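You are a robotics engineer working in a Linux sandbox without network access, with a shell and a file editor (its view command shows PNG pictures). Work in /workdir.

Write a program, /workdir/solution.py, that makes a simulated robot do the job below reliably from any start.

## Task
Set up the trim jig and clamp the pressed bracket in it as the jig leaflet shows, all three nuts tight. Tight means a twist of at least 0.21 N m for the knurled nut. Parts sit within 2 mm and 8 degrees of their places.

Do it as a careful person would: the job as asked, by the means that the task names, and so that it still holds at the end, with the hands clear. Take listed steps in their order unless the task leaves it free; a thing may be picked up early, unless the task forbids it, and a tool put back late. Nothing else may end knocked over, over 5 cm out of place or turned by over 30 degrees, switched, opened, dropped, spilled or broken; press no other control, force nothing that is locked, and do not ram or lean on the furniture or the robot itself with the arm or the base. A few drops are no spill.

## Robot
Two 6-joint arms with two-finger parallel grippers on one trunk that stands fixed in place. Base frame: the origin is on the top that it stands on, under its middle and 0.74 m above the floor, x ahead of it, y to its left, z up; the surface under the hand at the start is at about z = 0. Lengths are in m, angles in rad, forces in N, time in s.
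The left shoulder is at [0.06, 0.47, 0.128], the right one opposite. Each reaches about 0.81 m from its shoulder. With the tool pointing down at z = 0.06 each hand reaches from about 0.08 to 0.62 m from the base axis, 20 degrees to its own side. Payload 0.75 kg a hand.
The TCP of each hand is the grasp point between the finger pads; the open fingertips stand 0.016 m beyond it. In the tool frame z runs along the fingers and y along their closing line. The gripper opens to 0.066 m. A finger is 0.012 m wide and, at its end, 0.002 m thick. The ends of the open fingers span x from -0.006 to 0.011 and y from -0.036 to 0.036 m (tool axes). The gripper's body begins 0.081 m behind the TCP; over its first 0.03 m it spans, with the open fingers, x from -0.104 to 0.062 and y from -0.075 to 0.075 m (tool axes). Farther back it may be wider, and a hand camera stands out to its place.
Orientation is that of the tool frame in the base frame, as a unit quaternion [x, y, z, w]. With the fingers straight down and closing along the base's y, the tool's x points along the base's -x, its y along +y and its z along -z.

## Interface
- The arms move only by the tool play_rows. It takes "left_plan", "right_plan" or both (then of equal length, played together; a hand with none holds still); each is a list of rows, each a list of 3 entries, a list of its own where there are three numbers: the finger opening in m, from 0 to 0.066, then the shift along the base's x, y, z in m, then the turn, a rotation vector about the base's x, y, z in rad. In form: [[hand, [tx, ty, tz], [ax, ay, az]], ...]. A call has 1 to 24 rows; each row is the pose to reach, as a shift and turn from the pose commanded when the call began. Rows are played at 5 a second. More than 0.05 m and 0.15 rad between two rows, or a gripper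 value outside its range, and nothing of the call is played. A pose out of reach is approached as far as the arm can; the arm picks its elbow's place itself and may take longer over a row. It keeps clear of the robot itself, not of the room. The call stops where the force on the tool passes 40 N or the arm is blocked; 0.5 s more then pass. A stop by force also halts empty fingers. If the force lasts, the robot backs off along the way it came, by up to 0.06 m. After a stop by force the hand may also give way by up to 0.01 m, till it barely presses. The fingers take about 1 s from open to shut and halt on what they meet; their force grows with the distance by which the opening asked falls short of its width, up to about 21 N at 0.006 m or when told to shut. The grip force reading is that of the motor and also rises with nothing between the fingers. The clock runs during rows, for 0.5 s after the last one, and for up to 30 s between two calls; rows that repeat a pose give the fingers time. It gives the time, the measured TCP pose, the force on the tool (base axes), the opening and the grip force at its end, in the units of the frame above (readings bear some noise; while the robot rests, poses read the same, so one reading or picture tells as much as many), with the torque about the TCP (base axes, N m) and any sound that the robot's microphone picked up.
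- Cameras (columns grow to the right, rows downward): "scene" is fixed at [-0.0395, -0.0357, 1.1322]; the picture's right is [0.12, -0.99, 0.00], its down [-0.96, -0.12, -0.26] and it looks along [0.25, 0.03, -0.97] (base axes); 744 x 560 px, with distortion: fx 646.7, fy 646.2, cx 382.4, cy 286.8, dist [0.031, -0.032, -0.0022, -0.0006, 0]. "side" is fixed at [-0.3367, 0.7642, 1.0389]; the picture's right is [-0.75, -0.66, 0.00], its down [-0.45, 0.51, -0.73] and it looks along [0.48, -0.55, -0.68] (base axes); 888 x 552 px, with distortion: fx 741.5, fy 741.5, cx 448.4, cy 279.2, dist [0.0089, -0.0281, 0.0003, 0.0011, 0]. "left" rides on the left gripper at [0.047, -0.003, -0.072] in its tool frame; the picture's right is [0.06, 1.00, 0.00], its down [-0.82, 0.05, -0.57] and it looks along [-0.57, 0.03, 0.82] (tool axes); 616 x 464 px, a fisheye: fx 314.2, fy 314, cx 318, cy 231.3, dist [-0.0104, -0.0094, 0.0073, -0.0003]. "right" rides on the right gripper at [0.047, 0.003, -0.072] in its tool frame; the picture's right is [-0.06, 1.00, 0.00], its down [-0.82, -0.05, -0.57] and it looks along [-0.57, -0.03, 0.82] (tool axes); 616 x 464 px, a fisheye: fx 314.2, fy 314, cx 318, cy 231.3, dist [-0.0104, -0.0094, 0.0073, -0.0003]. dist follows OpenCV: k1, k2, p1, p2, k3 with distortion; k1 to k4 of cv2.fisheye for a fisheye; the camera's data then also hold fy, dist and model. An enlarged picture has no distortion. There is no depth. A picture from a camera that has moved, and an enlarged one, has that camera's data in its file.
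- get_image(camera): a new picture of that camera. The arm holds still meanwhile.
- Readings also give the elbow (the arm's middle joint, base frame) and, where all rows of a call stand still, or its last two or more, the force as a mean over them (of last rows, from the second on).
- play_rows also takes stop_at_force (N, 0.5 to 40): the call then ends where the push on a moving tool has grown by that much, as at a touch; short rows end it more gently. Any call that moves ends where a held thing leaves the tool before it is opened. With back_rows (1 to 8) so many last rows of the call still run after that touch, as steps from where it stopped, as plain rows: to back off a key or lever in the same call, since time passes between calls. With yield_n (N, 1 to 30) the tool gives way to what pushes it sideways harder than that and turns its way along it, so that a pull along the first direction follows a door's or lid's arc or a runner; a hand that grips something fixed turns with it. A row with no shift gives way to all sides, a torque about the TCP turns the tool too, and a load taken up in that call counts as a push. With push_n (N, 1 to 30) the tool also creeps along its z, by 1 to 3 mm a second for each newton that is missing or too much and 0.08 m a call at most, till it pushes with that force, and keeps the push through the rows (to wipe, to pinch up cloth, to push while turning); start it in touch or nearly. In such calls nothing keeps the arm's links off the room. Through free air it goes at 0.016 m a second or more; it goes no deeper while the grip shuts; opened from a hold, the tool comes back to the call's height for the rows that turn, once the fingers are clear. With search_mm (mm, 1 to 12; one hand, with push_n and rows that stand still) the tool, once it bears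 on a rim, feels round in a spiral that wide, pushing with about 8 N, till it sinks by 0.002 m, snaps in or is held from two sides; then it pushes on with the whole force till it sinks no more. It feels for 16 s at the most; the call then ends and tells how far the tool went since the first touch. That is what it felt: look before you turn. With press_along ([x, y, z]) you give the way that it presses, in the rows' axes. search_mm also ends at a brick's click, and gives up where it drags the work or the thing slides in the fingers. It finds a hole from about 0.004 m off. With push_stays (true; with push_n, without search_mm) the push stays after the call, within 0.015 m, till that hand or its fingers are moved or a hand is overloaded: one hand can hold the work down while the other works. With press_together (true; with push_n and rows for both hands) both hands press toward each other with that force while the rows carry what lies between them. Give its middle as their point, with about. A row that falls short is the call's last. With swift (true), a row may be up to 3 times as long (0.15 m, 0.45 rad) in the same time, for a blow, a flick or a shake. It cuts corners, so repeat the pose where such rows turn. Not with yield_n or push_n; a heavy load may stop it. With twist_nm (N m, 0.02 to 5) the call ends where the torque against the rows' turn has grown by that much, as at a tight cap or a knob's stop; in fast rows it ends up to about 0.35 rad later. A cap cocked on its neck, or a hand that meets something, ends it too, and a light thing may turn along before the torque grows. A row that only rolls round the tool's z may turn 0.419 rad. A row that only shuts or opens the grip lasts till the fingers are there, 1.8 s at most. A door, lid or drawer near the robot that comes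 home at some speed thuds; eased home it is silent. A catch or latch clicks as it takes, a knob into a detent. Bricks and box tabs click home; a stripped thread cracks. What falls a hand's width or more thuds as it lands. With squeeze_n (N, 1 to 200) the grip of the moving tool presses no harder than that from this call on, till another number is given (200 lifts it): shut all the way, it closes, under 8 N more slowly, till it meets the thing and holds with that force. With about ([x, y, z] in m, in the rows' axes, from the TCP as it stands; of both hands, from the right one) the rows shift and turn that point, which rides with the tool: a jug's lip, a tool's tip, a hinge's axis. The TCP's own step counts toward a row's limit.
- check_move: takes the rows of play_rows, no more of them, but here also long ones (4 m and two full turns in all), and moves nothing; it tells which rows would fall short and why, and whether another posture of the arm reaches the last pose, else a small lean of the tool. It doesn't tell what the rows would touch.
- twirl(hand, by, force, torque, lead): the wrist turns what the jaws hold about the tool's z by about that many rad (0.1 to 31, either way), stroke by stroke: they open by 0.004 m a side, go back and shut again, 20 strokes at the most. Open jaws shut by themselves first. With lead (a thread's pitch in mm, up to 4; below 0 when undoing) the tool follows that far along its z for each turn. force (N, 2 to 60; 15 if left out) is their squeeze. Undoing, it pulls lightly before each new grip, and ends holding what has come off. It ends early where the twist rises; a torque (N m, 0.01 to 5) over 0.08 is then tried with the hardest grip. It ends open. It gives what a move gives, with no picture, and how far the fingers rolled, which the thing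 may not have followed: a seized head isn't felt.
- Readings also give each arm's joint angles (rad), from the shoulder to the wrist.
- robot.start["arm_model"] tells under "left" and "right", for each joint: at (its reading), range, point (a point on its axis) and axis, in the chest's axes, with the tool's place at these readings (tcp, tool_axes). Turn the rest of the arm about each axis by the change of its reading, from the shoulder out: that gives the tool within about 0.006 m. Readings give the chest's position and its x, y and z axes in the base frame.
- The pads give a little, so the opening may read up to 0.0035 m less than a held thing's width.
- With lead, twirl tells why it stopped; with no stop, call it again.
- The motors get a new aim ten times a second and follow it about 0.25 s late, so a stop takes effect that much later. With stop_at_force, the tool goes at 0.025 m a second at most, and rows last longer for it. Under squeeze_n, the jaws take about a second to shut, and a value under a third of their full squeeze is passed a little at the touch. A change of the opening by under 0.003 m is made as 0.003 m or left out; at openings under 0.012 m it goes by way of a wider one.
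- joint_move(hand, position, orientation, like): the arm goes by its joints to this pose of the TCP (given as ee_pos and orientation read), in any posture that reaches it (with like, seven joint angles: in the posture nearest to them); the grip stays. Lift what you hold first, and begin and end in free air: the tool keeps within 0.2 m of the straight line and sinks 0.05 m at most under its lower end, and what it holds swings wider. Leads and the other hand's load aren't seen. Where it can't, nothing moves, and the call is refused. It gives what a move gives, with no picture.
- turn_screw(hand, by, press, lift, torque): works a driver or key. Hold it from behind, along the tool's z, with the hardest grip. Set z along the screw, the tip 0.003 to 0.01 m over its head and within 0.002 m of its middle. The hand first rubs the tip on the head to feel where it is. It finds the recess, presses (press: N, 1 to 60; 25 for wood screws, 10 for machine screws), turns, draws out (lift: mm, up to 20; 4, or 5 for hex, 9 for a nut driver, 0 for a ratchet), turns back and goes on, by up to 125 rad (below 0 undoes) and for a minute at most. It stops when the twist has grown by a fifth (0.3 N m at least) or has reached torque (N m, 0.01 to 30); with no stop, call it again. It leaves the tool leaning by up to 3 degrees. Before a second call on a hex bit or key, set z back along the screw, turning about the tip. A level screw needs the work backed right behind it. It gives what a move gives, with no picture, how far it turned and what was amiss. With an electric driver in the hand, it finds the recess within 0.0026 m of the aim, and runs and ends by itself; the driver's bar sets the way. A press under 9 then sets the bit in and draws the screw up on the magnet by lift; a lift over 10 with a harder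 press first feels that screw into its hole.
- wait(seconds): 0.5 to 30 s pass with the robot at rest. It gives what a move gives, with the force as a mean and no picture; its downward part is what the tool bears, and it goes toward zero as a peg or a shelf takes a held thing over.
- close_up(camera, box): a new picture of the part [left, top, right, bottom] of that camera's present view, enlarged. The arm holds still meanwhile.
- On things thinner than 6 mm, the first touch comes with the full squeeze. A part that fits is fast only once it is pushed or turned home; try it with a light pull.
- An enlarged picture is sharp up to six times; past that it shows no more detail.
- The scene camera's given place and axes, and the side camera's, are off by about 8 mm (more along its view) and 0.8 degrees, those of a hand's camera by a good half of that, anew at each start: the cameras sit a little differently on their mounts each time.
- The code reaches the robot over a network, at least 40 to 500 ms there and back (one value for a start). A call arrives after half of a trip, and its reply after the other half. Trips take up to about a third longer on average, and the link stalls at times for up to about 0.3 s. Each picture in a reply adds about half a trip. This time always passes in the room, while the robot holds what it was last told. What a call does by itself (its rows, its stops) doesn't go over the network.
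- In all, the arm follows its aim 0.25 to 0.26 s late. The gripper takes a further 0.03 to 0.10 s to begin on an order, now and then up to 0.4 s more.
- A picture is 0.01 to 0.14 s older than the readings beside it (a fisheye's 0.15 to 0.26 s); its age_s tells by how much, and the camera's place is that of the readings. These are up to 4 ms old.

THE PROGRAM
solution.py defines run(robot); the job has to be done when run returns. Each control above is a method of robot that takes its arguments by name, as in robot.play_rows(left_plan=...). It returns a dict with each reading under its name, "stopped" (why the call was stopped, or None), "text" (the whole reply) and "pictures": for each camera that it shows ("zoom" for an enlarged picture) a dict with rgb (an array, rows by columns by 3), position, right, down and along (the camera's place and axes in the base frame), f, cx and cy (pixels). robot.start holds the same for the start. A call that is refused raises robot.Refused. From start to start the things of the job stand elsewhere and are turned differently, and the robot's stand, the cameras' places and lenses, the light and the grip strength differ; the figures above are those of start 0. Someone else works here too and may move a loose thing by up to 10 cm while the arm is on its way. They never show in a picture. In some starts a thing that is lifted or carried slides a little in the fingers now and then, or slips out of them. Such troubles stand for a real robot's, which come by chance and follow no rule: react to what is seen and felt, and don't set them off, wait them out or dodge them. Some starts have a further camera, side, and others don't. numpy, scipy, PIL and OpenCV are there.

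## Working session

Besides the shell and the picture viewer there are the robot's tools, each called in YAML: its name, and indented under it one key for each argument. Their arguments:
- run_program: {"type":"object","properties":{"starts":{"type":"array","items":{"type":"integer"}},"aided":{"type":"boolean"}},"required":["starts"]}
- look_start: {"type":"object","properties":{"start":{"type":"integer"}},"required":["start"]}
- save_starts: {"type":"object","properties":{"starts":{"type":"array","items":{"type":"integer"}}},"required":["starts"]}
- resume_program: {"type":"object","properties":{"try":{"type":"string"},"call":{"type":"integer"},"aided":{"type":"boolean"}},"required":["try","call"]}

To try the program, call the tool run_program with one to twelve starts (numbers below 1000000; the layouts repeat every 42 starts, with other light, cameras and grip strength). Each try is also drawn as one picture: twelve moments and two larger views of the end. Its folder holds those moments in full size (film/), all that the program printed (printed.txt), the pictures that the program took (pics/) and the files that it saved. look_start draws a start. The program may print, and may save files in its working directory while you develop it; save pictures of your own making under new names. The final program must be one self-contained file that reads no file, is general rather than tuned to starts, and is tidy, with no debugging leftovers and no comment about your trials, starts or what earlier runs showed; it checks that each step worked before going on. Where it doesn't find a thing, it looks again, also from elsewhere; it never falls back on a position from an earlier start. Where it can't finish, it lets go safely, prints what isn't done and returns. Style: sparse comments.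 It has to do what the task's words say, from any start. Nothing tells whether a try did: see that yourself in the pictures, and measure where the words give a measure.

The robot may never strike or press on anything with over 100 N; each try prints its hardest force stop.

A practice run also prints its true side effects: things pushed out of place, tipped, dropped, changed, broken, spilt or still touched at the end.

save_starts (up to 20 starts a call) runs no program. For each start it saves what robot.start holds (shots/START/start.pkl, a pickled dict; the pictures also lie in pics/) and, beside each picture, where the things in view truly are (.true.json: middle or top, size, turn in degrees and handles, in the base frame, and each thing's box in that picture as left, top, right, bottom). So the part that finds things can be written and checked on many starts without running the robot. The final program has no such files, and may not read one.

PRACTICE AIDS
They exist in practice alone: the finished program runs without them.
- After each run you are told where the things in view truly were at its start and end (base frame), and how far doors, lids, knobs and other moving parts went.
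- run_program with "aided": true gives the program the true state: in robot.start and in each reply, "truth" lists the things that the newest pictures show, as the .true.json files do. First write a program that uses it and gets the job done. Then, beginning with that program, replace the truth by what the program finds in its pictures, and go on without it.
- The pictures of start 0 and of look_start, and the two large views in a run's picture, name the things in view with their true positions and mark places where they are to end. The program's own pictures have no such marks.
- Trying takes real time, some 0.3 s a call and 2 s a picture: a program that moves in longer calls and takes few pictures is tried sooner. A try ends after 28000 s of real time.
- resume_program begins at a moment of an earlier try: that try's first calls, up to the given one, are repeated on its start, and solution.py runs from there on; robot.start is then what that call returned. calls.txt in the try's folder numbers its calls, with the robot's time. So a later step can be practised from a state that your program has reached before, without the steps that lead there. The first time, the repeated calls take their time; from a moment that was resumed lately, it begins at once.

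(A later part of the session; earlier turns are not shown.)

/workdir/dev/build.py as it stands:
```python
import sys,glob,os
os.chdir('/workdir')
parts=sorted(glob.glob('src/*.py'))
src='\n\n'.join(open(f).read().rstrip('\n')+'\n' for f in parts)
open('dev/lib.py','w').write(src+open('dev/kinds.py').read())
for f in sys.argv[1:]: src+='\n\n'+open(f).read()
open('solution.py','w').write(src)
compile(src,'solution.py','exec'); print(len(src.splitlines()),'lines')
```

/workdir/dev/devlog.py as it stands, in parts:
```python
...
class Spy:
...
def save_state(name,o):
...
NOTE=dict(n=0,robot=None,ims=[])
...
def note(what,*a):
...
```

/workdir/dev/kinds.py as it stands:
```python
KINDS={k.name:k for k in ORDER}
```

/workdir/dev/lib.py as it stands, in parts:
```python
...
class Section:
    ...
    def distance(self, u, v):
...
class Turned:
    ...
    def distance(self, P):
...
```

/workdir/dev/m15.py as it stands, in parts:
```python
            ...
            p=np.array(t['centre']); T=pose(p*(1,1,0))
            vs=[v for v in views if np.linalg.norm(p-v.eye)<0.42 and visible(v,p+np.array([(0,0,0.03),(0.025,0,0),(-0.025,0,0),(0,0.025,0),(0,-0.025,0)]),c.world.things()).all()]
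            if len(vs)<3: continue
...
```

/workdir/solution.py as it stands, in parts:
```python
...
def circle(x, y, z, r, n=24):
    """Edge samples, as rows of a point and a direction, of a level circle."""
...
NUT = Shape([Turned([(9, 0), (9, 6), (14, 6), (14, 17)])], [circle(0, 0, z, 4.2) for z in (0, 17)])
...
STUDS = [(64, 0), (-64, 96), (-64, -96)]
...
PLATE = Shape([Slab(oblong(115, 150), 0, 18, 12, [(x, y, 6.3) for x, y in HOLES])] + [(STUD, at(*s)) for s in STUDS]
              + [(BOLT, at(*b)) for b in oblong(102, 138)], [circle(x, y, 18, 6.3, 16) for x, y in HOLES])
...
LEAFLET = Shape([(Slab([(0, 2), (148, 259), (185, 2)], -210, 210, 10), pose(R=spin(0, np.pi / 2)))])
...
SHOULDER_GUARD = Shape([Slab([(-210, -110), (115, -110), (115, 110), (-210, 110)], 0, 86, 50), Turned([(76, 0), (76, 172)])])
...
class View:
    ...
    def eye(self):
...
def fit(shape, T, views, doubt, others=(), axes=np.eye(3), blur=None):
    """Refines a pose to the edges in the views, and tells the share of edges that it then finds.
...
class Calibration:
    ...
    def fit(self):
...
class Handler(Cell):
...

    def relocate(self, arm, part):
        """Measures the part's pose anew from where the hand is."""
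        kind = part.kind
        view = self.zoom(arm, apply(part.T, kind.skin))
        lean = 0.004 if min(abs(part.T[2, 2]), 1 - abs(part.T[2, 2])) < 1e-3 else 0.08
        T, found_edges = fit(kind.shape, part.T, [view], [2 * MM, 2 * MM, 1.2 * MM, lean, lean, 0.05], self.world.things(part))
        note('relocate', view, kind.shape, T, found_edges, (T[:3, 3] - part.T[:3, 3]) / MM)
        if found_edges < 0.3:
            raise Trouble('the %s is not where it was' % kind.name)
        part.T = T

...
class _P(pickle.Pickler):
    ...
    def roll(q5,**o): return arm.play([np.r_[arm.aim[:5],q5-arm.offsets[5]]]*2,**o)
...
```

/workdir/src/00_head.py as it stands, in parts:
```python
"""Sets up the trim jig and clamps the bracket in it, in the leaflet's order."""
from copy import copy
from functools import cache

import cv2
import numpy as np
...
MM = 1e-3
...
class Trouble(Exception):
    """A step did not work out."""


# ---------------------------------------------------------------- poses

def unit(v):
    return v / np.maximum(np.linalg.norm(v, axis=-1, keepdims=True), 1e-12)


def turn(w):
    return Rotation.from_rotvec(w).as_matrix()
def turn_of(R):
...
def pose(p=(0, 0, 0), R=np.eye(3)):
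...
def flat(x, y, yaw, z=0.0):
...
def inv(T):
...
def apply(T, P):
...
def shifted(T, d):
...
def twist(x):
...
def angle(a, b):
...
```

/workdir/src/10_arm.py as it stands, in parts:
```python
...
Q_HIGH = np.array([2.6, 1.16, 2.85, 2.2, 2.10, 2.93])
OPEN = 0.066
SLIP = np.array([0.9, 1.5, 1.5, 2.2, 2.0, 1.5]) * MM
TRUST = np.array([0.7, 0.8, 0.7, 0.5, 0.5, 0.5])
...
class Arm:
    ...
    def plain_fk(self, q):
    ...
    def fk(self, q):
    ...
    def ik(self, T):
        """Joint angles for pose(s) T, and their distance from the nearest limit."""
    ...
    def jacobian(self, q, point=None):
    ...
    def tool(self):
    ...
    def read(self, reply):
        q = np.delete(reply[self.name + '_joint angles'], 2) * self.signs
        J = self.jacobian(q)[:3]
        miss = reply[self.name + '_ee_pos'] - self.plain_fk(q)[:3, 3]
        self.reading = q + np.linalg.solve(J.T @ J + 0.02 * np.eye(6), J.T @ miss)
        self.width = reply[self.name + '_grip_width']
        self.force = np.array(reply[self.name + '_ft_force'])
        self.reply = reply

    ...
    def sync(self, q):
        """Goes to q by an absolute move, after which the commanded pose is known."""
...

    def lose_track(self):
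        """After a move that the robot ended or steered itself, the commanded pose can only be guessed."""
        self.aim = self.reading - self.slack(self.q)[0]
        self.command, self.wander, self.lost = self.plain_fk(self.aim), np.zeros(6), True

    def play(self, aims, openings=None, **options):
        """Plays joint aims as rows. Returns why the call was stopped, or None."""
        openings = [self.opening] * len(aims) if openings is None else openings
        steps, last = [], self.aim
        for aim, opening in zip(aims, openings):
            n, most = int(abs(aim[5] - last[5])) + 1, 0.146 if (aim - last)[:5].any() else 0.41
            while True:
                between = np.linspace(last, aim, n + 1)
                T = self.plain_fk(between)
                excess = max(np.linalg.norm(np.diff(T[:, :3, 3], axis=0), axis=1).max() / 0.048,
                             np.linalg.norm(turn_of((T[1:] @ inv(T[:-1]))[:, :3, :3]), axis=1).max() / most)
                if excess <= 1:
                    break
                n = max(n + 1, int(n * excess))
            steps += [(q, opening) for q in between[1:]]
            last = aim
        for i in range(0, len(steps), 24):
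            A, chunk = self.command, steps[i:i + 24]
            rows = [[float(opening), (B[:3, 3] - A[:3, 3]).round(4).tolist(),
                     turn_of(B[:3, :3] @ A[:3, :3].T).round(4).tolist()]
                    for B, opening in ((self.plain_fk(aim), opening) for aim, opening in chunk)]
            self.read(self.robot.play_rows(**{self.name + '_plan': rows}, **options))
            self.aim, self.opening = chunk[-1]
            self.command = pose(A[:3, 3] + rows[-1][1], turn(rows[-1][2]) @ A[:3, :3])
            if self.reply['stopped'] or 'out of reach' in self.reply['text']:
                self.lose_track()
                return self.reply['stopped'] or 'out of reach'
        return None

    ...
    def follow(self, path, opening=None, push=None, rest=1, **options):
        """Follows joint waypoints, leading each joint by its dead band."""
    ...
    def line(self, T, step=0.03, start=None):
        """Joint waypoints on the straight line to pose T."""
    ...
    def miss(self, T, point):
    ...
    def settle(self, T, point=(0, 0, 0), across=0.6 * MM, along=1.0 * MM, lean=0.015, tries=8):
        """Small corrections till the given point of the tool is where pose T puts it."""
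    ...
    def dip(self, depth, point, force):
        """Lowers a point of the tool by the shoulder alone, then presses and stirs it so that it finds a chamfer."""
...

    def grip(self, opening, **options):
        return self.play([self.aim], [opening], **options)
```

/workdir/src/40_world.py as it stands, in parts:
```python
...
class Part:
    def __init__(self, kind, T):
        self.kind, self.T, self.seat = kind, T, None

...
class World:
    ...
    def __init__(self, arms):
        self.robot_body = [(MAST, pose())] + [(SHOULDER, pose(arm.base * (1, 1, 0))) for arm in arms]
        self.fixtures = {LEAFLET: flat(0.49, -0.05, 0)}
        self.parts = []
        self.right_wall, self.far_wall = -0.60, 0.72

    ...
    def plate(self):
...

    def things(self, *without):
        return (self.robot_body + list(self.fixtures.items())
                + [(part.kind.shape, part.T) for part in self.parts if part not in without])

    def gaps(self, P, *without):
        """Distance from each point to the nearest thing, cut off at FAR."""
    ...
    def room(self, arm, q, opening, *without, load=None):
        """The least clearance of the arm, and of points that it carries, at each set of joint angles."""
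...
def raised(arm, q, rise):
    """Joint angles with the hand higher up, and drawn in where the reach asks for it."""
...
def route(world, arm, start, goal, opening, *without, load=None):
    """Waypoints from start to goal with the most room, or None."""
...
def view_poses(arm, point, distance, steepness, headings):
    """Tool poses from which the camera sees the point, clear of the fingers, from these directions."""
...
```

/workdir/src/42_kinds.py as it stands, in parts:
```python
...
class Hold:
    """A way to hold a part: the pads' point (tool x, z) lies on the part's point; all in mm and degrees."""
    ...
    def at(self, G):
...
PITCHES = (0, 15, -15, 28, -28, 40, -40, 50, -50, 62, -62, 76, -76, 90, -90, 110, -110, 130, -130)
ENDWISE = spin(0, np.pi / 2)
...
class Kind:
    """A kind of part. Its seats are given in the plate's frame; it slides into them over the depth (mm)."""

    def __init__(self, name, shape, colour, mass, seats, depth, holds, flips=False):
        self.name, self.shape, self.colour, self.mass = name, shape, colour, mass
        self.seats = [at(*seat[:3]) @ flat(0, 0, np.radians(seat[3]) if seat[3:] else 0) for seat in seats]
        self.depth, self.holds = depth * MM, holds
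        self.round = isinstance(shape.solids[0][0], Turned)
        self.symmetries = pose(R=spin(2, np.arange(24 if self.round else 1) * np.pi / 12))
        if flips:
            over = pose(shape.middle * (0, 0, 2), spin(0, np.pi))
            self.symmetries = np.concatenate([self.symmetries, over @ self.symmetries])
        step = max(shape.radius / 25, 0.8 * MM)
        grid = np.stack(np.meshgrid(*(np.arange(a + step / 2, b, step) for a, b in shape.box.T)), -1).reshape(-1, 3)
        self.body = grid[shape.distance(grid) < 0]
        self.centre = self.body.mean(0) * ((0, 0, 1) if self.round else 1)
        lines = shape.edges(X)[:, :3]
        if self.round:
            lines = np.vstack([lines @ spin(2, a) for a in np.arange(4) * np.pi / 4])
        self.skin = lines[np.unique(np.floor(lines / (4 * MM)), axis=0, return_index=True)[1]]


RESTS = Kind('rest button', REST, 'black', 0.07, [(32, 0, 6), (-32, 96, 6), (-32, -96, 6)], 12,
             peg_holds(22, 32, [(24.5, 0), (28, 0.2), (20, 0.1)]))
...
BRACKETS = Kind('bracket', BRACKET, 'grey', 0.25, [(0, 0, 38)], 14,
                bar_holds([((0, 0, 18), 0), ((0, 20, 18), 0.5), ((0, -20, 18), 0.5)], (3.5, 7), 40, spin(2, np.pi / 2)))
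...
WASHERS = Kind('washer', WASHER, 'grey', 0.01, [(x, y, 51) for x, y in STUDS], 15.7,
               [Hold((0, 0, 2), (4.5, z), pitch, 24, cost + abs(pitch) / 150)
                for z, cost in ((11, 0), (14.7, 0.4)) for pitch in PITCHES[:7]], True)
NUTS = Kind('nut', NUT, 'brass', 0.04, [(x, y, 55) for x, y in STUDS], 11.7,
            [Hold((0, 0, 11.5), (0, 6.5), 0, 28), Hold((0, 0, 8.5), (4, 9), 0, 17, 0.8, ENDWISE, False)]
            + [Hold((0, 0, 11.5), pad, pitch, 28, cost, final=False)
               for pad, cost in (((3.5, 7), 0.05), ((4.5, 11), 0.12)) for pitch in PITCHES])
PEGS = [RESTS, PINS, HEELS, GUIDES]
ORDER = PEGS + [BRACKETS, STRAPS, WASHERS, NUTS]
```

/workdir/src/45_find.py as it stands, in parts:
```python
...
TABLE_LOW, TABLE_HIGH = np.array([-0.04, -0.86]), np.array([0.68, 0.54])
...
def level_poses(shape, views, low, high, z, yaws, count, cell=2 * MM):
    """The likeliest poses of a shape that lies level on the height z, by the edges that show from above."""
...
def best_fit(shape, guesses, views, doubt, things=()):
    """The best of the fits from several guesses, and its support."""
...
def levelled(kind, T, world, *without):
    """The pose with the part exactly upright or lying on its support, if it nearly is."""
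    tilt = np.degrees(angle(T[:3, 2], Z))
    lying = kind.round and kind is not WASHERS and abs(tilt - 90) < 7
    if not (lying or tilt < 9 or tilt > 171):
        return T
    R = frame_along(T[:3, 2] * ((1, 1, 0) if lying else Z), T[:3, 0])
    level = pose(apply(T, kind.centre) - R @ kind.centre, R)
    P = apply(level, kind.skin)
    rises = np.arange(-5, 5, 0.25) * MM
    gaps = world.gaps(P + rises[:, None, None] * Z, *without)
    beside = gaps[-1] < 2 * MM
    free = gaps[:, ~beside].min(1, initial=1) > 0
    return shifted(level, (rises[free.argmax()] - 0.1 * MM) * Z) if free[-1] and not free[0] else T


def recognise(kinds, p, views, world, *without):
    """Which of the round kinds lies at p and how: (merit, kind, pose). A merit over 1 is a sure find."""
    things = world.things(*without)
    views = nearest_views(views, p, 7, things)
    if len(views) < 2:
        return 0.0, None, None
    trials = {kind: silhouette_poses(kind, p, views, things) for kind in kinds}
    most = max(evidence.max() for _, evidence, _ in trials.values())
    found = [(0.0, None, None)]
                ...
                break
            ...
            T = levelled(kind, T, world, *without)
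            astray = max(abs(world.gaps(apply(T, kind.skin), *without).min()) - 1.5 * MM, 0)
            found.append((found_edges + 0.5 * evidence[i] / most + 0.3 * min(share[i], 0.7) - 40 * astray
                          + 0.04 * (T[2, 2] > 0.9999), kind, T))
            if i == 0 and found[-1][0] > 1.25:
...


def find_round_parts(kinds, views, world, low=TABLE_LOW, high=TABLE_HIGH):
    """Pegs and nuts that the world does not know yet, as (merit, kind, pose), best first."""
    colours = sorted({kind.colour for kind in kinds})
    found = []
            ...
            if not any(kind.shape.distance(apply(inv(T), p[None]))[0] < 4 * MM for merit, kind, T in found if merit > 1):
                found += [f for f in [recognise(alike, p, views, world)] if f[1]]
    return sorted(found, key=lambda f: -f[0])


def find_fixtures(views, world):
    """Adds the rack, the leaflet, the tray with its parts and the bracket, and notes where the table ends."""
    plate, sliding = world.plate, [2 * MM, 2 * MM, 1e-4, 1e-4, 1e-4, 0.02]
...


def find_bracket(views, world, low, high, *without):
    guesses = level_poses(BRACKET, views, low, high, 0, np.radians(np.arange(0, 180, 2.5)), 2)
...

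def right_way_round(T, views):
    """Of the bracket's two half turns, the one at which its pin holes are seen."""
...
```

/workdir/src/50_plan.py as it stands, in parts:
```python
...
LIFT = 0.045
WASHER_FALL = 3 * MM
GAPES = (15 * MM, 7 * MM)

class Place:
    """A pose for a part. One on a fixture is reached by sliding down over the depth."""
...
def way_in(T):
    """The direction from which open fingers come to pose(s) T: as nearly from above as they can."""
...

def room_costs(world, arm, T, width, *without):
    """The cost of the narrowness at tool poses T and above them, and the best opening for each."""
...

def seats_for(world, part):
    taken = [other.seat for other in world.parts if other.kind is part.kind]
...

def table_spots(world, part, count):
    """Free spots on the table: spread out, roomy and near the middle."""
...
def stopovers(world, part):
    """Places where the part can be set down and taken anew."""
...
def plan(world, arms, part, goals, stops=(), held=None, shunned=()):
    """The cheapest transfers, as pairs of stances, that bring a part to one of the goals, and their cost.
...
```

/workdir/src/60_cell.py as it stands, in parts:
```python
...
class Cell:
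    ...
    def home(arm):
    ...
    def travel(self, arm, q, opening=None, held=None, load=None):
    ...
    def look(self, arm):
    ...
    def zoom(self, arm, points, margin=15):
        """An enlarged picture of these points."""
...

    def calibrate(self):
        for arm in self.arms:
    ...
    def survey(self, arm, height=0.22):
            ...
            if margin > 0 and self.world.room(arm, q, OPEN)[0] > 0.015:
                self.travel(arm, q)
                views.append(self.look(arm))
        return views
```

```bash
cd /workdir
python3 - <<'E'
p='src/00_head.py'; s=open(p).read()
s=s.replace('''    """A step did not work out."""
''','''    """A step did not work out."""


class Lost(Trouble):
    """A part is not where it was taken to be."""

    def __init__(self, part, p):
        super().__init__('the %s is not where it should be' % part.kind.name)
        self.part, self.p = part, p
''')
open(p,'w').write(s)

p='src/10_arm.py'; s=open(p).read()
old=s[s.index("    def lose_track"):s.index("    def play(")]
new='''    def lose_track(self):
        """After a move that the robot ended itself, the commanded pose can only be guessed."""
        reset = 'now the measured one' in self.reply['text']
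        self.aim = self.reading - (0 if reset else self.slack(self.q)[0])
        self.command, self.wander, self.lost = self.plain_fk(self.aim), np.zeros(6), True

'''
s=s.replace(old,new)
s=s.replace('''    def grip(self, opening, **options):
        return self.play([self.aim], [opening], **options)
''','''    def roll(self, to, **options):
        return self.play([np.r_[self.aim[:5], to - self.offsets[5]]] * 2, **options)

    def grip(self, opening):
        return self.play([self.aim], [opening])

    def holds(self, width):
        """Whether the shut fingers have something of about this width between them."""
        return self.opening == 0 and abs(self.width + PAD_GIVE - width) < 3.5 * MM
''').replace("OPEN = 0.066\n","OPEN, PAD_GIVE = 0.066, 1.6 * MM\n")
s=s.replace("""        self.force = np.array(reply[self.name + '_ft_force'])
""","""        self.torque = np.array(reply[self.name + '_wrist_torque'])
""")
open(p,'w').write(s)

p='src/42_kinds.py'; s=open(p).read()
s=s.replace('''    """A kind of part. Its seats are given in the plate's frame; it slides into them over the depth (mm)."""

    def __init__(self, name, shape, colour, mass, seats, depth, holds, flips=False):''','''    """A kind of part. Its seats are given in the plate's frame. It slides into them over the depth, and is let go
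    short of them by so much (all in mm)."""

    def __init__(self, name, shape, colour, mass, seats, depth, holds, flips=False, short=0):''')
s=s.replace("self.depth, self.holds = depth * MM, holds","self.depth, self.short, self.holds = depth * MM, short * MM, holds")
s=s.replace("for z, cost in ((11, 0), (14.7, 0.4)) for pitch in PITCHES[:7]], True)","for z, cost in ((11, 0), (14.7, 0.4)) for pitch in PITCHES[:7]], True, short=3)")
old=s[s.index("NUTS = Kind("):s.index("PEGS = [")]
s=s.replace(old,'''NUTS = Kind('nut', NUT, 'brass', 0.04, [(x, y, 55) for x, y in STUDS], 11.7,
            [Hold((0, 0, 11.5), pad, pitch, 27.5, cost, final=abs(pitch) < 65)
             for pad, cost in (((3.5, 7), 0), ((4.5, 11), 0.08)) for pitch in PITCHES]
            + [Hold((0, 0, 8.5), (4, 9), 0, 17, 0.8, ENDWISE, False)], short=7.4)
''')
open(p,'w').write(s)

p='src/50_plan.py'; s=open(p).read()
old=s[s.index("def seats_for"):s.index("def table_spots")]
s=s.replace(old,'''def seats_for(world, kind):
    """The places at which parts of this kind are still to be let go."""
    return [Place(shifted(T, kind.short * Z), 0, PLATE, kind.depth - kind.short, i) for i, T in world.free_seats(kind).items()]


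''').replace("WASHER_FALL = 3 * MM\n","")
open(p,'w').write(s)

p='src/40_world.py'; s=open(p).read()
s=s.replace('''    def things(self, *without):''','''    def loose(self, kind=None):
        return [part for part in self.parts if part.seat is None and kind in (None, part.kind)]

    def missing(self, kind):
        return len(kind.seats) - sum(part.kind is kind for part in self.parts)

    def free_seats(self, kind):
        taken = [part.seat for part in self.parts if part.kind is kind]
        return {i: self.plate @ T for i, T in enumerate(kind.seats) if i not in taken}

    def note_seat(self, part):
        """Notes in which seat the part sits, if in any. A nut counts as seated once it is on its stud."""
        kind, part.seat = part.kind, None
        marks = kind.shape.box * (0, 0, 1) if kind.round else kind.skin
        for i, seat in self.free_seats(kind).items():
            for T in seat @ kind.symmetries[::24 if kind.round else 1]:
                off = apply(part.T, marks) - apply(T, marks)
                rise = off[:, 2] - (np.clip(off[0, 2], 0, kind.short) if kind is NUTS else 0)
                if np.linalg.norm(off[:, :2], axis=1).max() < 2.8 * MM and np.abs(rise - 0.4 * MM).max() < 2 * MM:
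                    part.seat, part.T = i, shifted(seat, (off[0, 2] - rise[0]) * Z)
                    return

    def things(self, *without):''')
s=s.replace("self.kind, self.T, self.seat = kind, T, None","self.kind, self.T, self.seat, self.tight = kind, T, None, False")
open(p,'w').write(s)

p='src/45_find.py'; s=open(p).read()
old=s[s.index("def find_bracket"):s.index("def right_way_round")]
s=s.replace(old,'''def find_flat_parts(kind, views, world, low, high):
    """Brackets, straps or washers that lie about level on the table or on something, as (merit, kind, pose)."""
    things, found = world.things(), []
    yaws = np.radians([0] if kind.round else np.arange(0, 180, 2.5) if kind is BRACKETS else np.arange(0, 360, 6))
    for z in np.array([0, 19, 38] if kind is BRACKETS else [0, 4, 15, 19, 41, 51, 67]) * MM:
        for T in level_poses(kind.shape, views, low, high, z, yaws, 3):
            if abs(world.gaps(apply(T, kind.skin)).min()) < 5 * MM:
                T, found_edges = best_fit(kind.shape, [T], views, [2 * MM] * 3 + [3 * MM / kind.shape.radius] * 3, things)
                T = levelled(kind, right_way_round(T, views) if kind is BRACKETS else T, world)
                found.append((0.65 + found_edges - 40 * astray(kind, T, world), kind, T))
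    return sorted(found, key=lambda f: -f[0])


def find_parts(kinds, views, world, low=TABLE_LOW, high=TABLE_HIGH):
    """Parts of these kinds that the world does not know yet, as (merit, kind, pose), best first."""
    low, high = np.maximum(low, TABLE_LOW), np.minimum(high, TABLE_HIGH)
    coloured = [kind for kind in kinds if kind.colour != 'grey']
    found = find_round_parts(coloured, views, world, low, high) if coloured else []
    found += [f for kind in kinds if kind not in coloured for f in find_flat_parts(kind, views, world, low, high)]
    return sorted(found, key=lambda f: -f[0])


''')
s=s.replace('''def recognise(''','''def astray(kind, T, world):
    """By how much the part would float or sink in."""
    return max(abs(world.gaps(apply(T, kind.skin)).min()) - 1.5 * MM, 0)


def recognise(''')
s=s.replace('''            astray = max(abs(world.gaps(apply(T, kind.skin), *without).min()) - 1.5 * MM, 0)
''','').replace("- 40 * astray\n","- 40 * astray(kind, T, world)\n")
s=s.replace(", *without","")
s=s.replace("world.things(*without)","world.things()")
s=s.replace("def find_round_parts(kinds, views, world, low=TABLE_LOW, high=TABLE_HIGH):\n    \"\"\"Pegs and nuts that the world does not know yet, as (merit, kind, pose), best first.\"\"\"","def find_round_parts(kinds, views, world, low, high):\n    \"\"\"Pegs and nuts, as (merit, kind, pose).\"\"\"")
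s=s.replace("""if f[1]]
    return sorted(found, key=lambda f: -f[0])""","""if f[1]]
    return found""")
s=s.replace("""                found.append((0.65 + found_edges - 40 * astray(kind, T, world), kind, T))
    return sorted(found, key=lambda f: -f[0])""","""                found.append((0.65 + found_edges - 40 * astray(kind, T, world), kind, T))
    return found""")
s=s.replace("Adds the rack, the leaflet, the tray with its parts and the bracket, and notes","Adds the rack, the leaflet and the tray with its parts, and notes")
s=s.replace("if not (lying or tilt < 9 or tilt > 171):","if not (lying or min(tilt, 180 - tilt) < (9 if kind.colour != 'grey' else 2)):")
open(p,'w').write(s)

p='src/60_cell.py'; s=open(p).read()
s=s.replace('''    def calibrate(self):''','''    def look_around(self, p, distance=0.2):
        """Pictures of a place from several sides."""
        views = []
        for arm in sorted(self.arms, key=lambda arm: np.linalg.norm(arm.base - p)):
            bearing = np.arctan2(*(p - arm.base)[1::-1])
            for side in (-2.3, -0.8, 0.8, 2.3):
                options = [view_poses(arm, p, distance + extra, steepness, bearing + side * np.array([1, 0.8, 0.6]))
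                           for extra in (0, 0.05) for steepness in (1.05, 1.3, 0.8, 1.5)]
                q, margin = arm.ik(np.concatenate(options))
                for option in q[margin > 0]:
                    if self.world.room(arm, option, OPEN)[0] > 0.015 and route(self.world, arm, arm.q, option, OPEN):
                        self.travel(arm, option, OPEN)
                        views.append(self.look(arm))
                        break
            if len(views) >= 3:
                break
        return views

    def regain(self, arm):
        """After a mishap: lifts the hand into free air and sets its commanded pose anew."""
        q = raised(arm, arm.q, 0.05 if arm.tool[2, 3] < 0.12 else 0)
        if q is not None:
            arm.follow([q])
            with suppress(self.robot.Refused):
                arm.sync(q)

    def calibrate(self):''')
s=s.replace("self.travel(arm, q)\n                views.append(self.look(arm))\n        return views","self.travel(arm, q, OPEN)\n                views.append(self.look(arm))\n        return views")
open(p,'w').write(s)
p='src/00_head.py'; s=open(p).read()
s=s.replace("from copy import copy","from contextlib import suppress\nfrom copy import copy")
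open(p,'w').write(s)
E
cat > src/70_handle.py <<'E'
# ---------------------------------------------------------------- picking, placing and screwing

SEEN = 0.42
PITCH = 1.25 * MM
ROLL = 2.85
TIGHT, TIGHT_AIM = 0.25, 0.34
NUT_HOLD = Hold((0, 0, 11.5), (0, 6.5), 0, 27.5)


def above(T):
    return shifted(T, LIFT * way_in(T))


class Handler(Cell):
    """Takes parts, sets them down and turns the nuts."""

    def relocate(self, arm, part, lean=None):
        """Measures the part's pose anew from where the hand is."""
        kind, upright = part.kind, abs(part.T[2, 2])
        lean = lean or (0.004 if min(upright, 1 - upright) < 1e-3 else 0.08)
        view = self.zoom(arm, apply(part.T, kind.skin))
        T, found_edges = fit(kind.shape, part.T, [view], [2 * MM, 2 * MM, 1.2 * MM, lean, lean, 0.05], self.world.things(part))
        note('relocate', view, kind.shape, T, found_edges, (apply(T, kind.centre) - apply(part.T, kind.centre)) / MM, np.degrees(angle(T[:3, 2], part.T[:3, 2])))
        if found_edges < SEEN:
            raise Lost(part, part.middle)
        part.T = T

    def grasp(self, arm, target, width):
        """Comes down on a part from above and shuts the fingers on it."""
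        opening = arm.opening
        stopped = arm.follow(arm.line(shifted(target, 1.5 * MM * way_in(target))), rest=2)
        note('landed', arm.miss(target, (0, 0, 0)) / MM, str(stopped))
        if not stopped and np.linalg.norm(arm.miss(target, (0, 0, 0))[:3]) < 8 * MM:
            arm.settle(target, across=1.4 * MM, along=1.4 * MM, lean=0.03, tries=4)
        if np.linalg.norm(arm.miss(target, (0, 0, 0))[:3]) > 4 * MM:
            raise Trouble('the hand does not get to the part')
        arm.grip(0.0)
        note('gripped', arm.miss(target, (0, 0, 0)) / MM, arm.width / MM)
        if not arm.holds(width):
            arm.grip(opening)
            raise Trouble('the fingers missed the part')

    def pick(self, part, stance):
        """Lifts a part, and returns the hold that the hand has got."""
        arm, hold = stance.arm, stance.hold
        part.T = part.T @ stance.symmetry
        self.travel(arm, arm.ik(above(stance.tool))[0], stance.opening)
        self.relocate(arm, part)
        target = part.T @ hold.G
        self.grasp(arm, target, hold.width)
        off = inv(target) @ arm.tool
        arm.load = part.kind.mass
        arm.follow(arm.line(above(target)))
        return hold.at(hold.G @ twist(np.r_[off[:3, 3] * (1, 0, 1), turn_of(off[:3, :3]) * Y]))

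    def measure_hold(self, view, kind, hold):
        """The hold as the picture shows it; the part may have slid or swung between the pads."""
        pad = pose((3.5 * MM, 0, 7 * MM))
        slips = sorted(product((0, -1, 1), repeat=3), key=lambda slip: np.abs(slip).sum())
        best = (0.0, None)
        for x, z, swing in slips:
            guess = view.tool @ pad @ twist(np.array([7 * MM * x, 0, 5 * MM * z, 0, 0.3 * swing, 0])) @ inv(hold.G @ pad)
            T, found_edges = fit(kind.shape, guess, [view], [2 * MM, 0.4 * MM, 1.5 * MM, 0.015, 0.1, 0.015], axes=view.tool[:3, :3])
            best = max(best, (found_edges, T), key=lambda b: b[0])
            if best[0] > 0.55:
                break
        G = inv(best[1]) @ view.tool
        note('held', view, kind.shape, best[1], best[0], (apply(inv(G), kind.centre) - apply(inv(hold.G), kind.centre)) / MM, np.degrees(turn_of((inv(G) @ hold.G)[:3, :3])))
        return hold.at(G) if best[0] > 0.3 else hold

    def put(self, part, hold, stance):
        """Tries to bring a held part to its place. Returns whether it is there, and the hold as it now is."""
        arm, place, kind = stance.arm, stance.place, part.kind
        self.travel(arm, arm.ik(shifted(stance.tool, LIFT * Z))[0], held=part, load=apply(inv(hold.G), kind.skin))
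        around = place.T[:3, 3] + circle(0, 0, 12, 40, 8)[:, :3]
        view = self.zoom(arm, np.vstack([apply(arm.tool @ inv(hold.G), kind.skin), around]))
        hold = self.measure_hold(view, kind, hold)
        target = place.T @ stance.symmetry @ hold.G
        if np.abs(target - stance.tool)[:3].max(0) @ (0, 0, 1, 20) > 0.25:
            return False, hold
        if place.fixture:
            known = self.world.fixtures[place.fixture]
            others = [thing for thing in self.world.things(part) if thing[0] is not place.fixture]
            seen, found_edges = fit(place.fixture, known, [view], [1.2 * MM, 1.2 * MM, 0.7 * MM, 0.002, 0.002, 0.002],
                                    others + [(kind.shape, view.tool @ inv(hold.G))])
            note('fixture', view, place.fixture, seen, found_edges, ((seen @ inv(known) @ place.T)[:3, 3] - place.T[:3, 3]) / MM)
            if found_edges > SEEN:
                target = seen @ inv(known) @ target
        tip = inv(hold.G)[:3, 3]
        if place.depth and not self.enter(arm, shifted(target, place.depth * Z), tip, kind):
            return False, hold
        if not place.depth:
            arm.follow(arm.line(shifted(target, 3 * MM * Z)))
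        arm.follow(arm.line(target), push=None if kind is WASHERS and place.depth else -2.5 * Z)
        note('pushed', arm.miss(target, tip) / MM)
        return not place.depth or arm.miss(target, tip)[2] > -2.5 * MM, hold

    def enter(self, arm, entry, tip, kind):
        """Finds a hole with the held part's tip, or a stud or pins with its holes."""
        slant = arm.jacobian(arm.ik(entry)[0], apply(entry, tip))[:3, 1]
        poised = shifted(entry, 4.2 * MM * slant / slant[2] - 1.2 * MM * Z)
        stopped = arm.follow(arm.line(shifted(poised, MM * Z)), rest=2)
        for _ in range(3):
            if stopped or arm.width < 3 * MM:
                break
            arm.settle(poised, tip, across=1.3 * MM, along=2 * MM, lean=min(0.03, 1.6 * MM / kind.shape.radius), tries=5)
            note('settled', arm.miss(poised, tip) / MM)
            if np.linalg.norm(arm.miss(poised, tip)[:3]) > 5 * MM:
                break
            stopped = arm.dip(1.5 * MM - arm.miss(entry, tip)[2], tip, 5.0)
            note('entered', arm.miss(entry, tip) / MM)
            if arm.miss(entry, tip)[2] > 2.8 * MM:
                return True
        return False

    def let_go(self, part, stance):
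        """Opens the hand, withdraws it and looks where the part has come to rest."""
        arm, place, kind = stance.arm, stance.place, part.kind
        arm.load = 0.0
        arm.grip(stance.opening)
        fall = kind.short if kind is WASHERS and place.seat is not None else 0
        part.T = shifted(place.T @ stance.symmetry, -fall * Z)
        if arm.follow(arm.line(above(arm.tool)), rest=4):
            raise Lost(part, part.middle)
        self.relocate(arm, part, lean=0.04)
        self.world.note_seat(part)
        if part.seat is None:
            part.T = levelled(kind, part.T, self.world.without(part))

    def screw(self, nut):
        """Runs a nut down its stud, stroke by stroke, and tightens it."""
        seat = self.world.plate @ NUTS.seats[nut.seat]
        gape = NUT_HOLD.width + 0.013

        def joints(arm, p, roll):
            facing = flat(*p[:2], np.arctan2(*(p - arm.base)[1::-1]), p[2])
            q, margin = arm.ik(facing @ NUT_HOLD.G)
            return np.r_[q[:5], roll], margin

        arm = max(self.arms, key=lambda arm: min(joints(arm, seat[:3, 3] + LIFT * Z, 0)[1], 0.3) + 0.05 * (arm is self.busy))
        self.travel(arm, joints(arm, nut.T[:3, 3] + LIFT * Z, -ROLL)[0], gape)
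        self.relocate(arm, nut, lean=0.04)
        p, idle = nut.T[:3, 3].copy(), [0.05]
        self.grasp(arm, arm.fk(joints(arm, p, -ROLL)[0]), NUT_HOLD.width)
        if p[2] > seat[2, 3] + 0.6 * NUTS.short:
            arm.dip(0.0, (0, 0, 0), 4.0)
        stopped = p[2] < seat[2, 3] + 1.5 * MM
        for _ in range(12):
            if stopped and self.tighten(arm, np.median(idle)):
                nut.tight = True
                break
            start = arm.q[5]
            stopped = arm.roll(ROLL, twist_nm=0.12)
            note('stroke', arm.q[5], arm.torque[2], arm.miss(arm.fk(joints(arm, p, arm.q[5])[0]), (0, 0, 0)) / MM, str(stopped))
            idle += [] if stopped else [arm.torque[2]]
            p[2] = max(p[2] - (arm.q[5] - start) * PITCH / (2 * np.pi), seat[2, 3])
            arm.grip(gape)
            arm.roll(-ROLL)
            arm.settle(arm.fk(joints(arm, p, -ROLL)[0]), across=1.2 * MM, along=2 * MM, lean=0.035, tries=4)
            arm.grip(0.0)
            if not arm.holds(NUT_HOLD.width):
                break
        arm.grip(gape)
        arm.follow(arm.line(above(arm.tool)), rest=4)
        nut.T = pose(p)
        self.relocate(arm, nut, lean=0.04)
        nut.tight = nut.tight and nut.T[2, 3] < seat[2, 3] + 2 * MM
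        self.world.note_seat(nut)

    @staticmethod
    def tighten(arm, idle):
        """Turns the held nut on in small steps. Returns whether it resists as a tight one does."""
        start, twists = arm.q[5], [0.0]
        for step in np.arange(0.06, 0.9, 0.08):
            arm.roll(start + step)
            twists.append(arm.torque[2] - idle)
            if min(twists[-2:]) > TIGHT_AIM or (step > 0.4 and max(twists) < 0.08):
                break
        note('tighten', np.array(twists))
        return sorted(twists)[-2] > TIGHT
E
cat > src/80_job.py <<'E'
# ---------------------------------------------------------------- the job

SURE, LIKELY, DOUBTFUL = 1.18, 1.08, 0.85


class Job(Handler):
    def __init__(self, robot):
        super().__init__(robot)
        self.shunned = []

    def take_in(self, found, close=False):
        """Adds finds to the world. Doubtful ones are first looked at from nearby."""
        world = self.world
        for merit, kind, T in found:
            part = Part(kind, T)
            if merit < DOUBTFUL or not world.missing(kind) or astray(kind, T, world) > 3 * MM:
                continue
            note('find', kind.name, merit, part.middle / MM, np.degrees(angle(T[:3, 2], Z)))
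            if merit > (LIKELY if close else SURE):
                world.note_seat(part)
                world.parts.append(part)
            elif not close:
                self.search_near(kind, part.middle, 0.03 + kind.shape.radius)

    def search_near(self, kind, p, reach):
        views = self.look_around(p, 0.2 if kind is not BRACKETS else 0.25)
        self.take_in(find_parts([kind], views, self.world, p[:2] - reach, p[:2] + reach), close=reach < 0.1)

    def search(self, kind, p=None):
        """Looks for the missing parts of a kind: near p, then all over the table, then over the jig."""
        world = self.world
        if p is not None:
            self.search_near(kind, np.r_[p[:2], 0.02], 0.13 + kind.shape.radius)
        for height in (0.2, 0.15):
            if world.missing(kind):
                views = [view for arm in self.arms for view in self.survey(arm, height)]
                self.take_in(find_parts([kind], views + self.look_around(world.plate[:3, 3], 0.25), world))

    def plan_for(self, part, goals, held=None):
        """A direct transfer if there is a good one, else the best way over other places."""
        direct = plan(self.world, self.arms, part, goals, (), held, self.shunned)
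        if direct[0] < 2.3:
            return direct
        return plan(self.world, self.arms, part, goals, stopovers(self.world, part), held, self.shunned)

    def transfer(self, part, goals, first, stance):
        """Picks a part and sets it down as planned, or as is then best if it has shifted in the hand."""
        arm = first.arm
        note('--', part.kind.name, desc(first), desc(stance))
        self.shunned.append((arm, first.tool))
        hold = self.pick(part, first)
        self.shunned.pop()
        for attempt in range(9):
            there = False
            try:
                if arm.width > 3 * MM:
                    there, hold = self.put(part, hold, stance)
            except Trouble as trouble:
                print('Setting the %s down: %s.' % (part.kind.name, trouble))
                self.shunned.append((arm, stance.tool))
            if arm.width < 3 * MM:
                raise Lost(part, arm.tool[:3, 3])
            if there:
                return self.let_go(part, stance)
            self.regain(arm)
            if attempt >= 1:
                self.shunned.append((arm, stance.tool))
            aside = [place for place in stopovers(self.world, part) if not place.fixture] + [Place(part.T, 2.0)]
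            transfers = attempt < 5 and self.plan_for(part, goals, (arm, hold))[1]
            transfers = transfers or plan(self.world, self.arms, part, aside, (), (arm, hold), self.shunned)[1]
            stance = transfers[0][1] if transfers else stance
            note('replanned', desc(stance))
        raise Trouble('the %s cannot be set down' % part.kind.name)

    def move_aside(self, part):
        """Takes a part that is in the way to a free place. Returns whether there was a way to."""
        goals = [place for place in stopovers(self.world, part)
                 if place.fixture is not PLATE and np.linalg.norm(place.T[:3, 3] - part.middle) > 0.06]
        transfers = plan(self.world, self.arms, part, goals, (), None, self.shunned)[1]
        if transfers:
            self.transfer(part, goals, *transfers[0])
        return bool(transfers)

    def advance(self, kind):
        """One move toward having all parts of this kind in their seats."""
        world = self.world
        parts, goals = world.loose(kind), seats_for(world, kind)
        if kind is BRACKETS:
            for part in world.loose():
                over = (np.abs(apply(inv(world.plate), part.middle)[:2]) < PLATE.box[1, :2]).all()
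                if over and part.kind is not kind and self.move_aside(part):
                    return
        plans = [(*plan(world, self.arms, part, goals, (), None, self.shunned), part) for part in parts]
        if min(cost for cost, _, _ in plans) > 2.3:
            plans = [(*self.plan_for(part, goals), part) for part in parts]
        _, transfers, part = min(plans, key=lambda p: p[0])
        if transfers:
            return self.transfer(part, goals, *transfers[0])
        crowded = np.array([goal.T[:3, 3] for goal in goals] + [part.middle for part in parts])
        distances = {other: np.sort(np.linalg.norm(crowded - other.middle, axis=1))[int(other in parts)] for other in world.loose()}
        for other in sorted(distances, key=distances.get):
            if distances[other] < 0.1 + kind.shape.radius and self.move_aside(other):
                return
        raise Lost(part, part.middle)

    def install(self, kind):
        """Seats all parts of a kind, recovering from mishaps on the way."""
        world = self.world
        for _ in range(8 + 6 * len(kind.seats)):
            slack = [part for part in world.parts if part.kind is NUTS and part.seat is not None and not part.tight]
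            try:
                if kind is NUTS and slack:
                    self.screw(slack[0])
                elif not world.free_seats(kind):
                    return
                elif world.loose(kind):
                    self.advance(kind)
                else:
                    self.search(kind)
                    if not world.loose(kind) and world.free_seats(kind):
                        break
            except (Trouble, self.robot.Refused) as trouble:
                print('Recovering: %s.' % trouble)
                note('TROUBLE', str(trouble), self.busy.reply['stopped'] or '')
                self.recover(trouble)
        raise Trouble('not every %s could be put in its place' % kind.name)

    def free_hand(self):
        """Lets go of whatever the working hand has, from low down, and lifts the hand clear."""
        arm = self.busy
        if arm.opening == 0 and arm.width > 3 * MM and arm.load:
            with suppress(Trouble):
                arm.follow(arm.line(shifted(arm.tool, (0.01 - arm.tool[2, 3]) * Z)), stop_at_force=8)
        arm.load = 0.0
        if arm.opening == 0:
            arm.grip(min(arm.width + 0.014, OPEN))
        self.regain(arm)

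    def recover(self, trouble):
        self.free_hand()
        if isinstance(trouble, Lost):
            self.world.parts.remove(trouble.part)
            with suppress(Trouble):
                self.search(trouble.part.kind, trouble.p)

    def do(self):
        world = self.world
        views = self.calibrate()
        find_fixtures(views, world)
        self.take_in(find_parts([BRACKETS], views, world, high=(TABLE_HIGH[0], world.plate[1, 3] - 0.15)))
        self.take_in(find_parts(PEGS + [NUTS], views, world))
        for kind in ORDER:
            if world.missing(kind):
                self.search(kind)
        for kind in ORDER:
            self.install(kind)

    def leave(self):
        if self.busy:
            if self.busy.opening == 0 or self.busy.lost:
                self.free_hand()
            self.travel(self.busy, self.home(self.busy))

    def undone(self):
        tasks = ['%d x %s to be seated' % (n, kind.name) for kind in ORDER if (n := len(self.world.free_seats(kind)))]
        slack = len(NUTS.seats) - sum(part.tight for part in self.world.parts)
        return tasks + ['%d x nut to be tightened' % slack] * bool(slack)


def run(robot):
    job = Job(robot)
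    try:
        job.do()
    except (Trouble, robot.Refused) as trouble:
        print('Stopping: %s.' % trouble)
    with suppress(Trouble, robot.Refused):
        job.leave()
    undone = job.undone()
    print('Not done: %s.' % ', '.join(undone) if undone else 'The bracket is clamped and all three nuts are tight.')
E
python3 - <<'E'
p='src/00_head.py'; s=open(p).read()
s=s.replace("from functools import cache\n","from functools import cache\nfrom itertools import product\n")
open(p,'w').write(s)
p='src/40_world.py'; s=open(p).read()
s=s.replace('''    def things(self, *without):''','''    def without(self, part):
        world = copy(self)
        world.parts = [other for other in self.parts if other is not part]
        return world

    def things(self, *without):''')
s=s.replace("self.fixtures = {LEAFLET: flat(0.49, -0.05, 0)}","self.fixtures = {PLATE: np.eye(4)}")
open(p,'w').write(s)
E
cat > dev/main.py <<'E'
import traceback
def desc(s):
    T=s.tool; R=T[:3,:3]
    return '%s(%.0f,%.0f,%.0f t%.0f o%.0f)'%(s.arm.name[0],*(T[:3,3]*1e3),np.degrees(np.arccos(-R[2,2])),s.opening*1e3)
_run=run; _Job=Job
def print(*a,**k):
    import builtins
    if 'file' in k: return builtins.print(*a,**k)
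    note('PRINT',*map(str,a))
    if str(a[0]).startswith(('Not done','The bracket','Stopping','CRASH')): builtins.print(*a)
class Job(_Job):
    def __init__(s,robot): _Job.__init__(s,robot); NOTE['job']=s
    def install(s,kind):
        note('== install',kind.name,time.process_time())
        if kind is RESTS: save_state('w0.pkl',(s.arms,s.world))
        _Job.install(s,kind)
    def recover(s,t):
        note('TEXT',' | '.join(l for l in s.busy.reply['text'].split('\n') if not l.startswith(('left_','right_','chest','clock','right joints','left joints')))[:300])
        save_state('t%d.pkl'%s.robot.n,(s.arms,s.world)); _Job.recover(s,t)
def run(robot):
    robot=Spy(robot); NOTE['robot']=robot
    try: _run(robot)
    except Exception: print('CRASH',traceback.format_exc()[-700:])
    j=NOTE['job']; save_state('ck.pkl',(j.arms,j.world)); note('END',time.process_time())
E
python3 dev/build.py dev/devlog.py dev/main.py; python3 -m pyflakes solution.py 2>/dev/null | head
```

```text
2097 lines
```

```bash
cd /workdir; python3 - <<'E'
p='src/80_job.py'; s=open(p).read()
s=s.replace("""            if merit < DOUBTFUL or not world.missing(kind) or astray(kind, T, world) > 3 * MM:
                continue
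""","""            known = any(other.kind.shape.distance(apply(inv(other.T), [part.middle]))[0] < MM for other in world.parts)
            if known or merit < DOUBTFUL or not world.missing(kind):
                continue
""").replace("0.03 + kind.shape.radius)\n","0.03 + kind.shape.radius, close=True)\n").replace("def search_near(self, kind, p, reach):","def search_near(self, kind, p, reach, close=False):").replace("close=reach < 0.1)","close)")
open(p,'w').write(s)
p='src/10_arm.py'; s=open(p).read()
s=s.replace("self.plain_fk(self.aim), np.zeros(6), True","self.plain_fk(self.aim), np.zeros(6), not reset")
open(p,'w').write(s)
E
python3 dev/build.py dev/devlog.py dev/main.py
```

```text
2098 lines
```

run_program:
  starts: [1]

```text
start 1: the program ran to its end; ended at 902 s after 380 calls; force stops 0; side effects: none; picture: runs/032_start1/film.png
truly, at the start (base frame, m): black rest button middle [0.079, 0.245, 0.016], turned 57.0 degrees; black rest button middle [0.351, 0.403, 0.016], turned -81.0 degrees; black rest button middle [0.489, 0.317, 0.016], turned 169.0 degrees; brass locating pin middle [0.091, 0.024, 0.023], turned -134.0 degrees; brass locating pin middle [0.179, 0.368, 0.023], turned -147.0 degrees; red guide post middle [0.421, 0.34, 0.036], turned 57.0 degrees; red guide post middle [0.475, 0.085, 0.036], turned 115.0 degrees; blue heel post middle [0.172, 0.197, 0.02], turned 61.0 degrees; blue heel post middle [0.225, 0.398, 0.02], turned -175.0 degrees; blue heel post middle [0.222, 0.302, 0.02], turned 36.0 degrees; pressed seat bracket middle [0.414, -0.508, 0.015], turned 22.0 degrees; clamp strap middle [0.431, -0.277, 0.02], turned -99.0 degrees; thick washer middle [0.35, -0.264, 0.017], turned -99.0 degrees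; clamp strap middle [0.424, -0.322, 0.02], turned -99.0 degrees; thick washer middle [0.343, -0.309, 0.017], turned -99.0 degrees; clamp strap middle [0.416, -0.368, 0.02], turned -99.0 degrees
truly, at the end (base frame, m): black rest button middle [0.303, 0.046, 0.022], turned 57.0 degrees; black rest button middle [0.367, -0.05, 0.022], turned 84.0 degrees; black rest button middle [0.303, -0.146, 0.022], turned -161.0 degrees; brass locating pin middle [0.367, 0.046, 0.029], turned 167.0 degrees; brass locating pin middle [0.179, 0.368, 0.023], turned -147.0 degrees; red guide post middle [0.421, 0.34, 0.036], turned 57.0 degrees; red guide post middle [0.475, 0.085, 0.036], turned 115.0 degrees; blue heel post middle [0.172, 0.197, 0.02], turned 61.0 degrees; blue heel post middle [0.326, 0.209, 0.027], turned 19.0 degrees; blue heel post middle [0.38, 0.154, 0.027], turned -143.0 degrees; pressed seat bracket middle [0.414, -0.508, 0.015], turned 22.0 degrees; clamp strap middle [0.431, -0.277, 0.02], turned -99.0 degrees; thick washer middle [0.129, 0.011, 0.002], turned -106.0 degrees; clamp strap middle [0.424, -0.322, 0.02], turned -99.0 degrees; thick washer middle [0.343, -0.31, 0.017], turned -99.0 degrees; clamp strap middle [0.416, -0.368, 0.02], turned -99.0 degrees
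Stopping: not every locating pin could be put in its place.
Not done: 1 x locating pin to be seated, 3 x heel post to be seated, 2 x guide post to be seated, 1 x bracket to be seated, 3 x strap to be seated, 3 x washer to be seated, 3 x nut to be seated, 3 x nut to be tightened.
```

```bash
cd /workdir; grep -E "find|==|TROUBLE|TEXT|PRINT|replanned|stroke|tighten|END" runs/032_start1/log.txt | cut -c1-150 | tail -70
```

```text
77 find heel post 1.3 [223.97 396.91  20.05] 0.0
77 find heel post 1.28 [170.74 195.85  19.91] 0.0
77 find heel post 1.28 [221.56 300.94  19.98] 0.0
77 find nut 1.17 [ 463.03 -172.22   15.23] 53.1
85 find nut 1.29 [ 464.43 -172.21   12.7 ] 52.65
85 == install rest button 50.94
133 == install locating pin 54.16
213 PRINT Recovering: the locating pin is not where it should be.
213 TROUBLE the locating pin is not where it should be 
213 TEXT 
225 find locating pin 1.33 [178.02 366.22  22.96] 0.0
225 PRINT Recovering: the locating pin is not where it should be.
225 TROUBLE the locating pin is not where it should be 
225 TEXT 
236 find locating pin 1.33 [178.06 366.24  22.98] 0.0
236 PRINT Recovering: the locating pin is not where it should be.
236 TROUBLE the locating pin is not where it should be 
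236 TEXT 
247 find locating pin 1.35 [177.98 366.18  23.07] 0.0
247 PRINT Recovering: the locating pin is not where it should be.
247 TROUBLE the locating pin is not where it should be 
247 TEXT 
258 find locating pin 1.34 [178.08 366.26  22.99] 0.0
258 PRINT Recovering: the locating pin is not where it should be.
258 TROUBLE the locating pin is not where it should be 
258 TEXT 
269 find locating pin 1.34 [177.98 366.17  22.92] 0.0
269 PRINT Recovering: the locating pin is not where it should be.
269 TROUBLE the locating pin is not where it should be 
269 TEXT 
280 find locating pin 1.33 [178.03 366.16  23.  ] 0.0
280 PRINT Recovering: the locating pin is not where it should be.
280 TROUBLE the locating pin is not where it should be 
280 TEXT 
291 find locating pin 1.34 [177.99 366.28  22.98] 0.0
291 PRINT Recovering: the locating pin is not where it should be.
291 TROUBLE the locating pin is not where it should be 
291 TEXT 
302 find locating pin 1.34 [178.11 366.27  23.11] 0.0
302 PRINT Recovering: the locating pin is not where it should be.
302 TROUBLE the locating pin is not where it should be 
302 TEXT 
313 find locating pin 1.33 [177.97 366.29  23.01] 0.0
313 PRINT Recovering: the locating pin is not where it should be.
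313 TROUBLE the locating pin is not where it should be 
313 TEXT 
324 find locating pin 1.34 [178.08 366.25  22.94] 0.0
324 PRINT Recovering: the locating pin is not where it should be.
324 TROUBLE the locating pin is not where it should be 
324 TEXT 
335 find locating pin 1.32 [177.93 366.36  22.92] 0.0
335 PRINT Recovering: the locating pin is not where it should be.
335 TROUBLE the locating pin is not where it should be 
335 TEXT 
346 find locating pin 1.33 [178.02 366.33  23.08] 0.0
346 PRINT Recovering: the locating pin is not where it should be.
346 TROUBLE the locating pin is not where it should be 
346 TEXT 
357 find locating pin 1.33 [178.03 366.18  23.15] 0.0
357 PRINT Recovering: the locating pin is not where it should be.
357 TROUBLE the locating pin is not where it should be 
357 TEXT 
368 find locating pin 1.34 [177.96 366.31  23.07] 0.0
368 PRINT Recovering: the locating pin is not where it should be.
368 TROUBLE the locating pin is not where it should be 
368 TEXT 
379 find locating pin 1.33 [178.01 366.21  23.01] 0.0
379 PRINT Stopping: not every locating pin could be put in its place.
380 PRINT Not done: 1 x locating pin to be seated, 3 x heel post to be seated, 2 x guide post to be seated, 1 x bracket to be seated, 3 x strap to be 
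380 END 195.93
```

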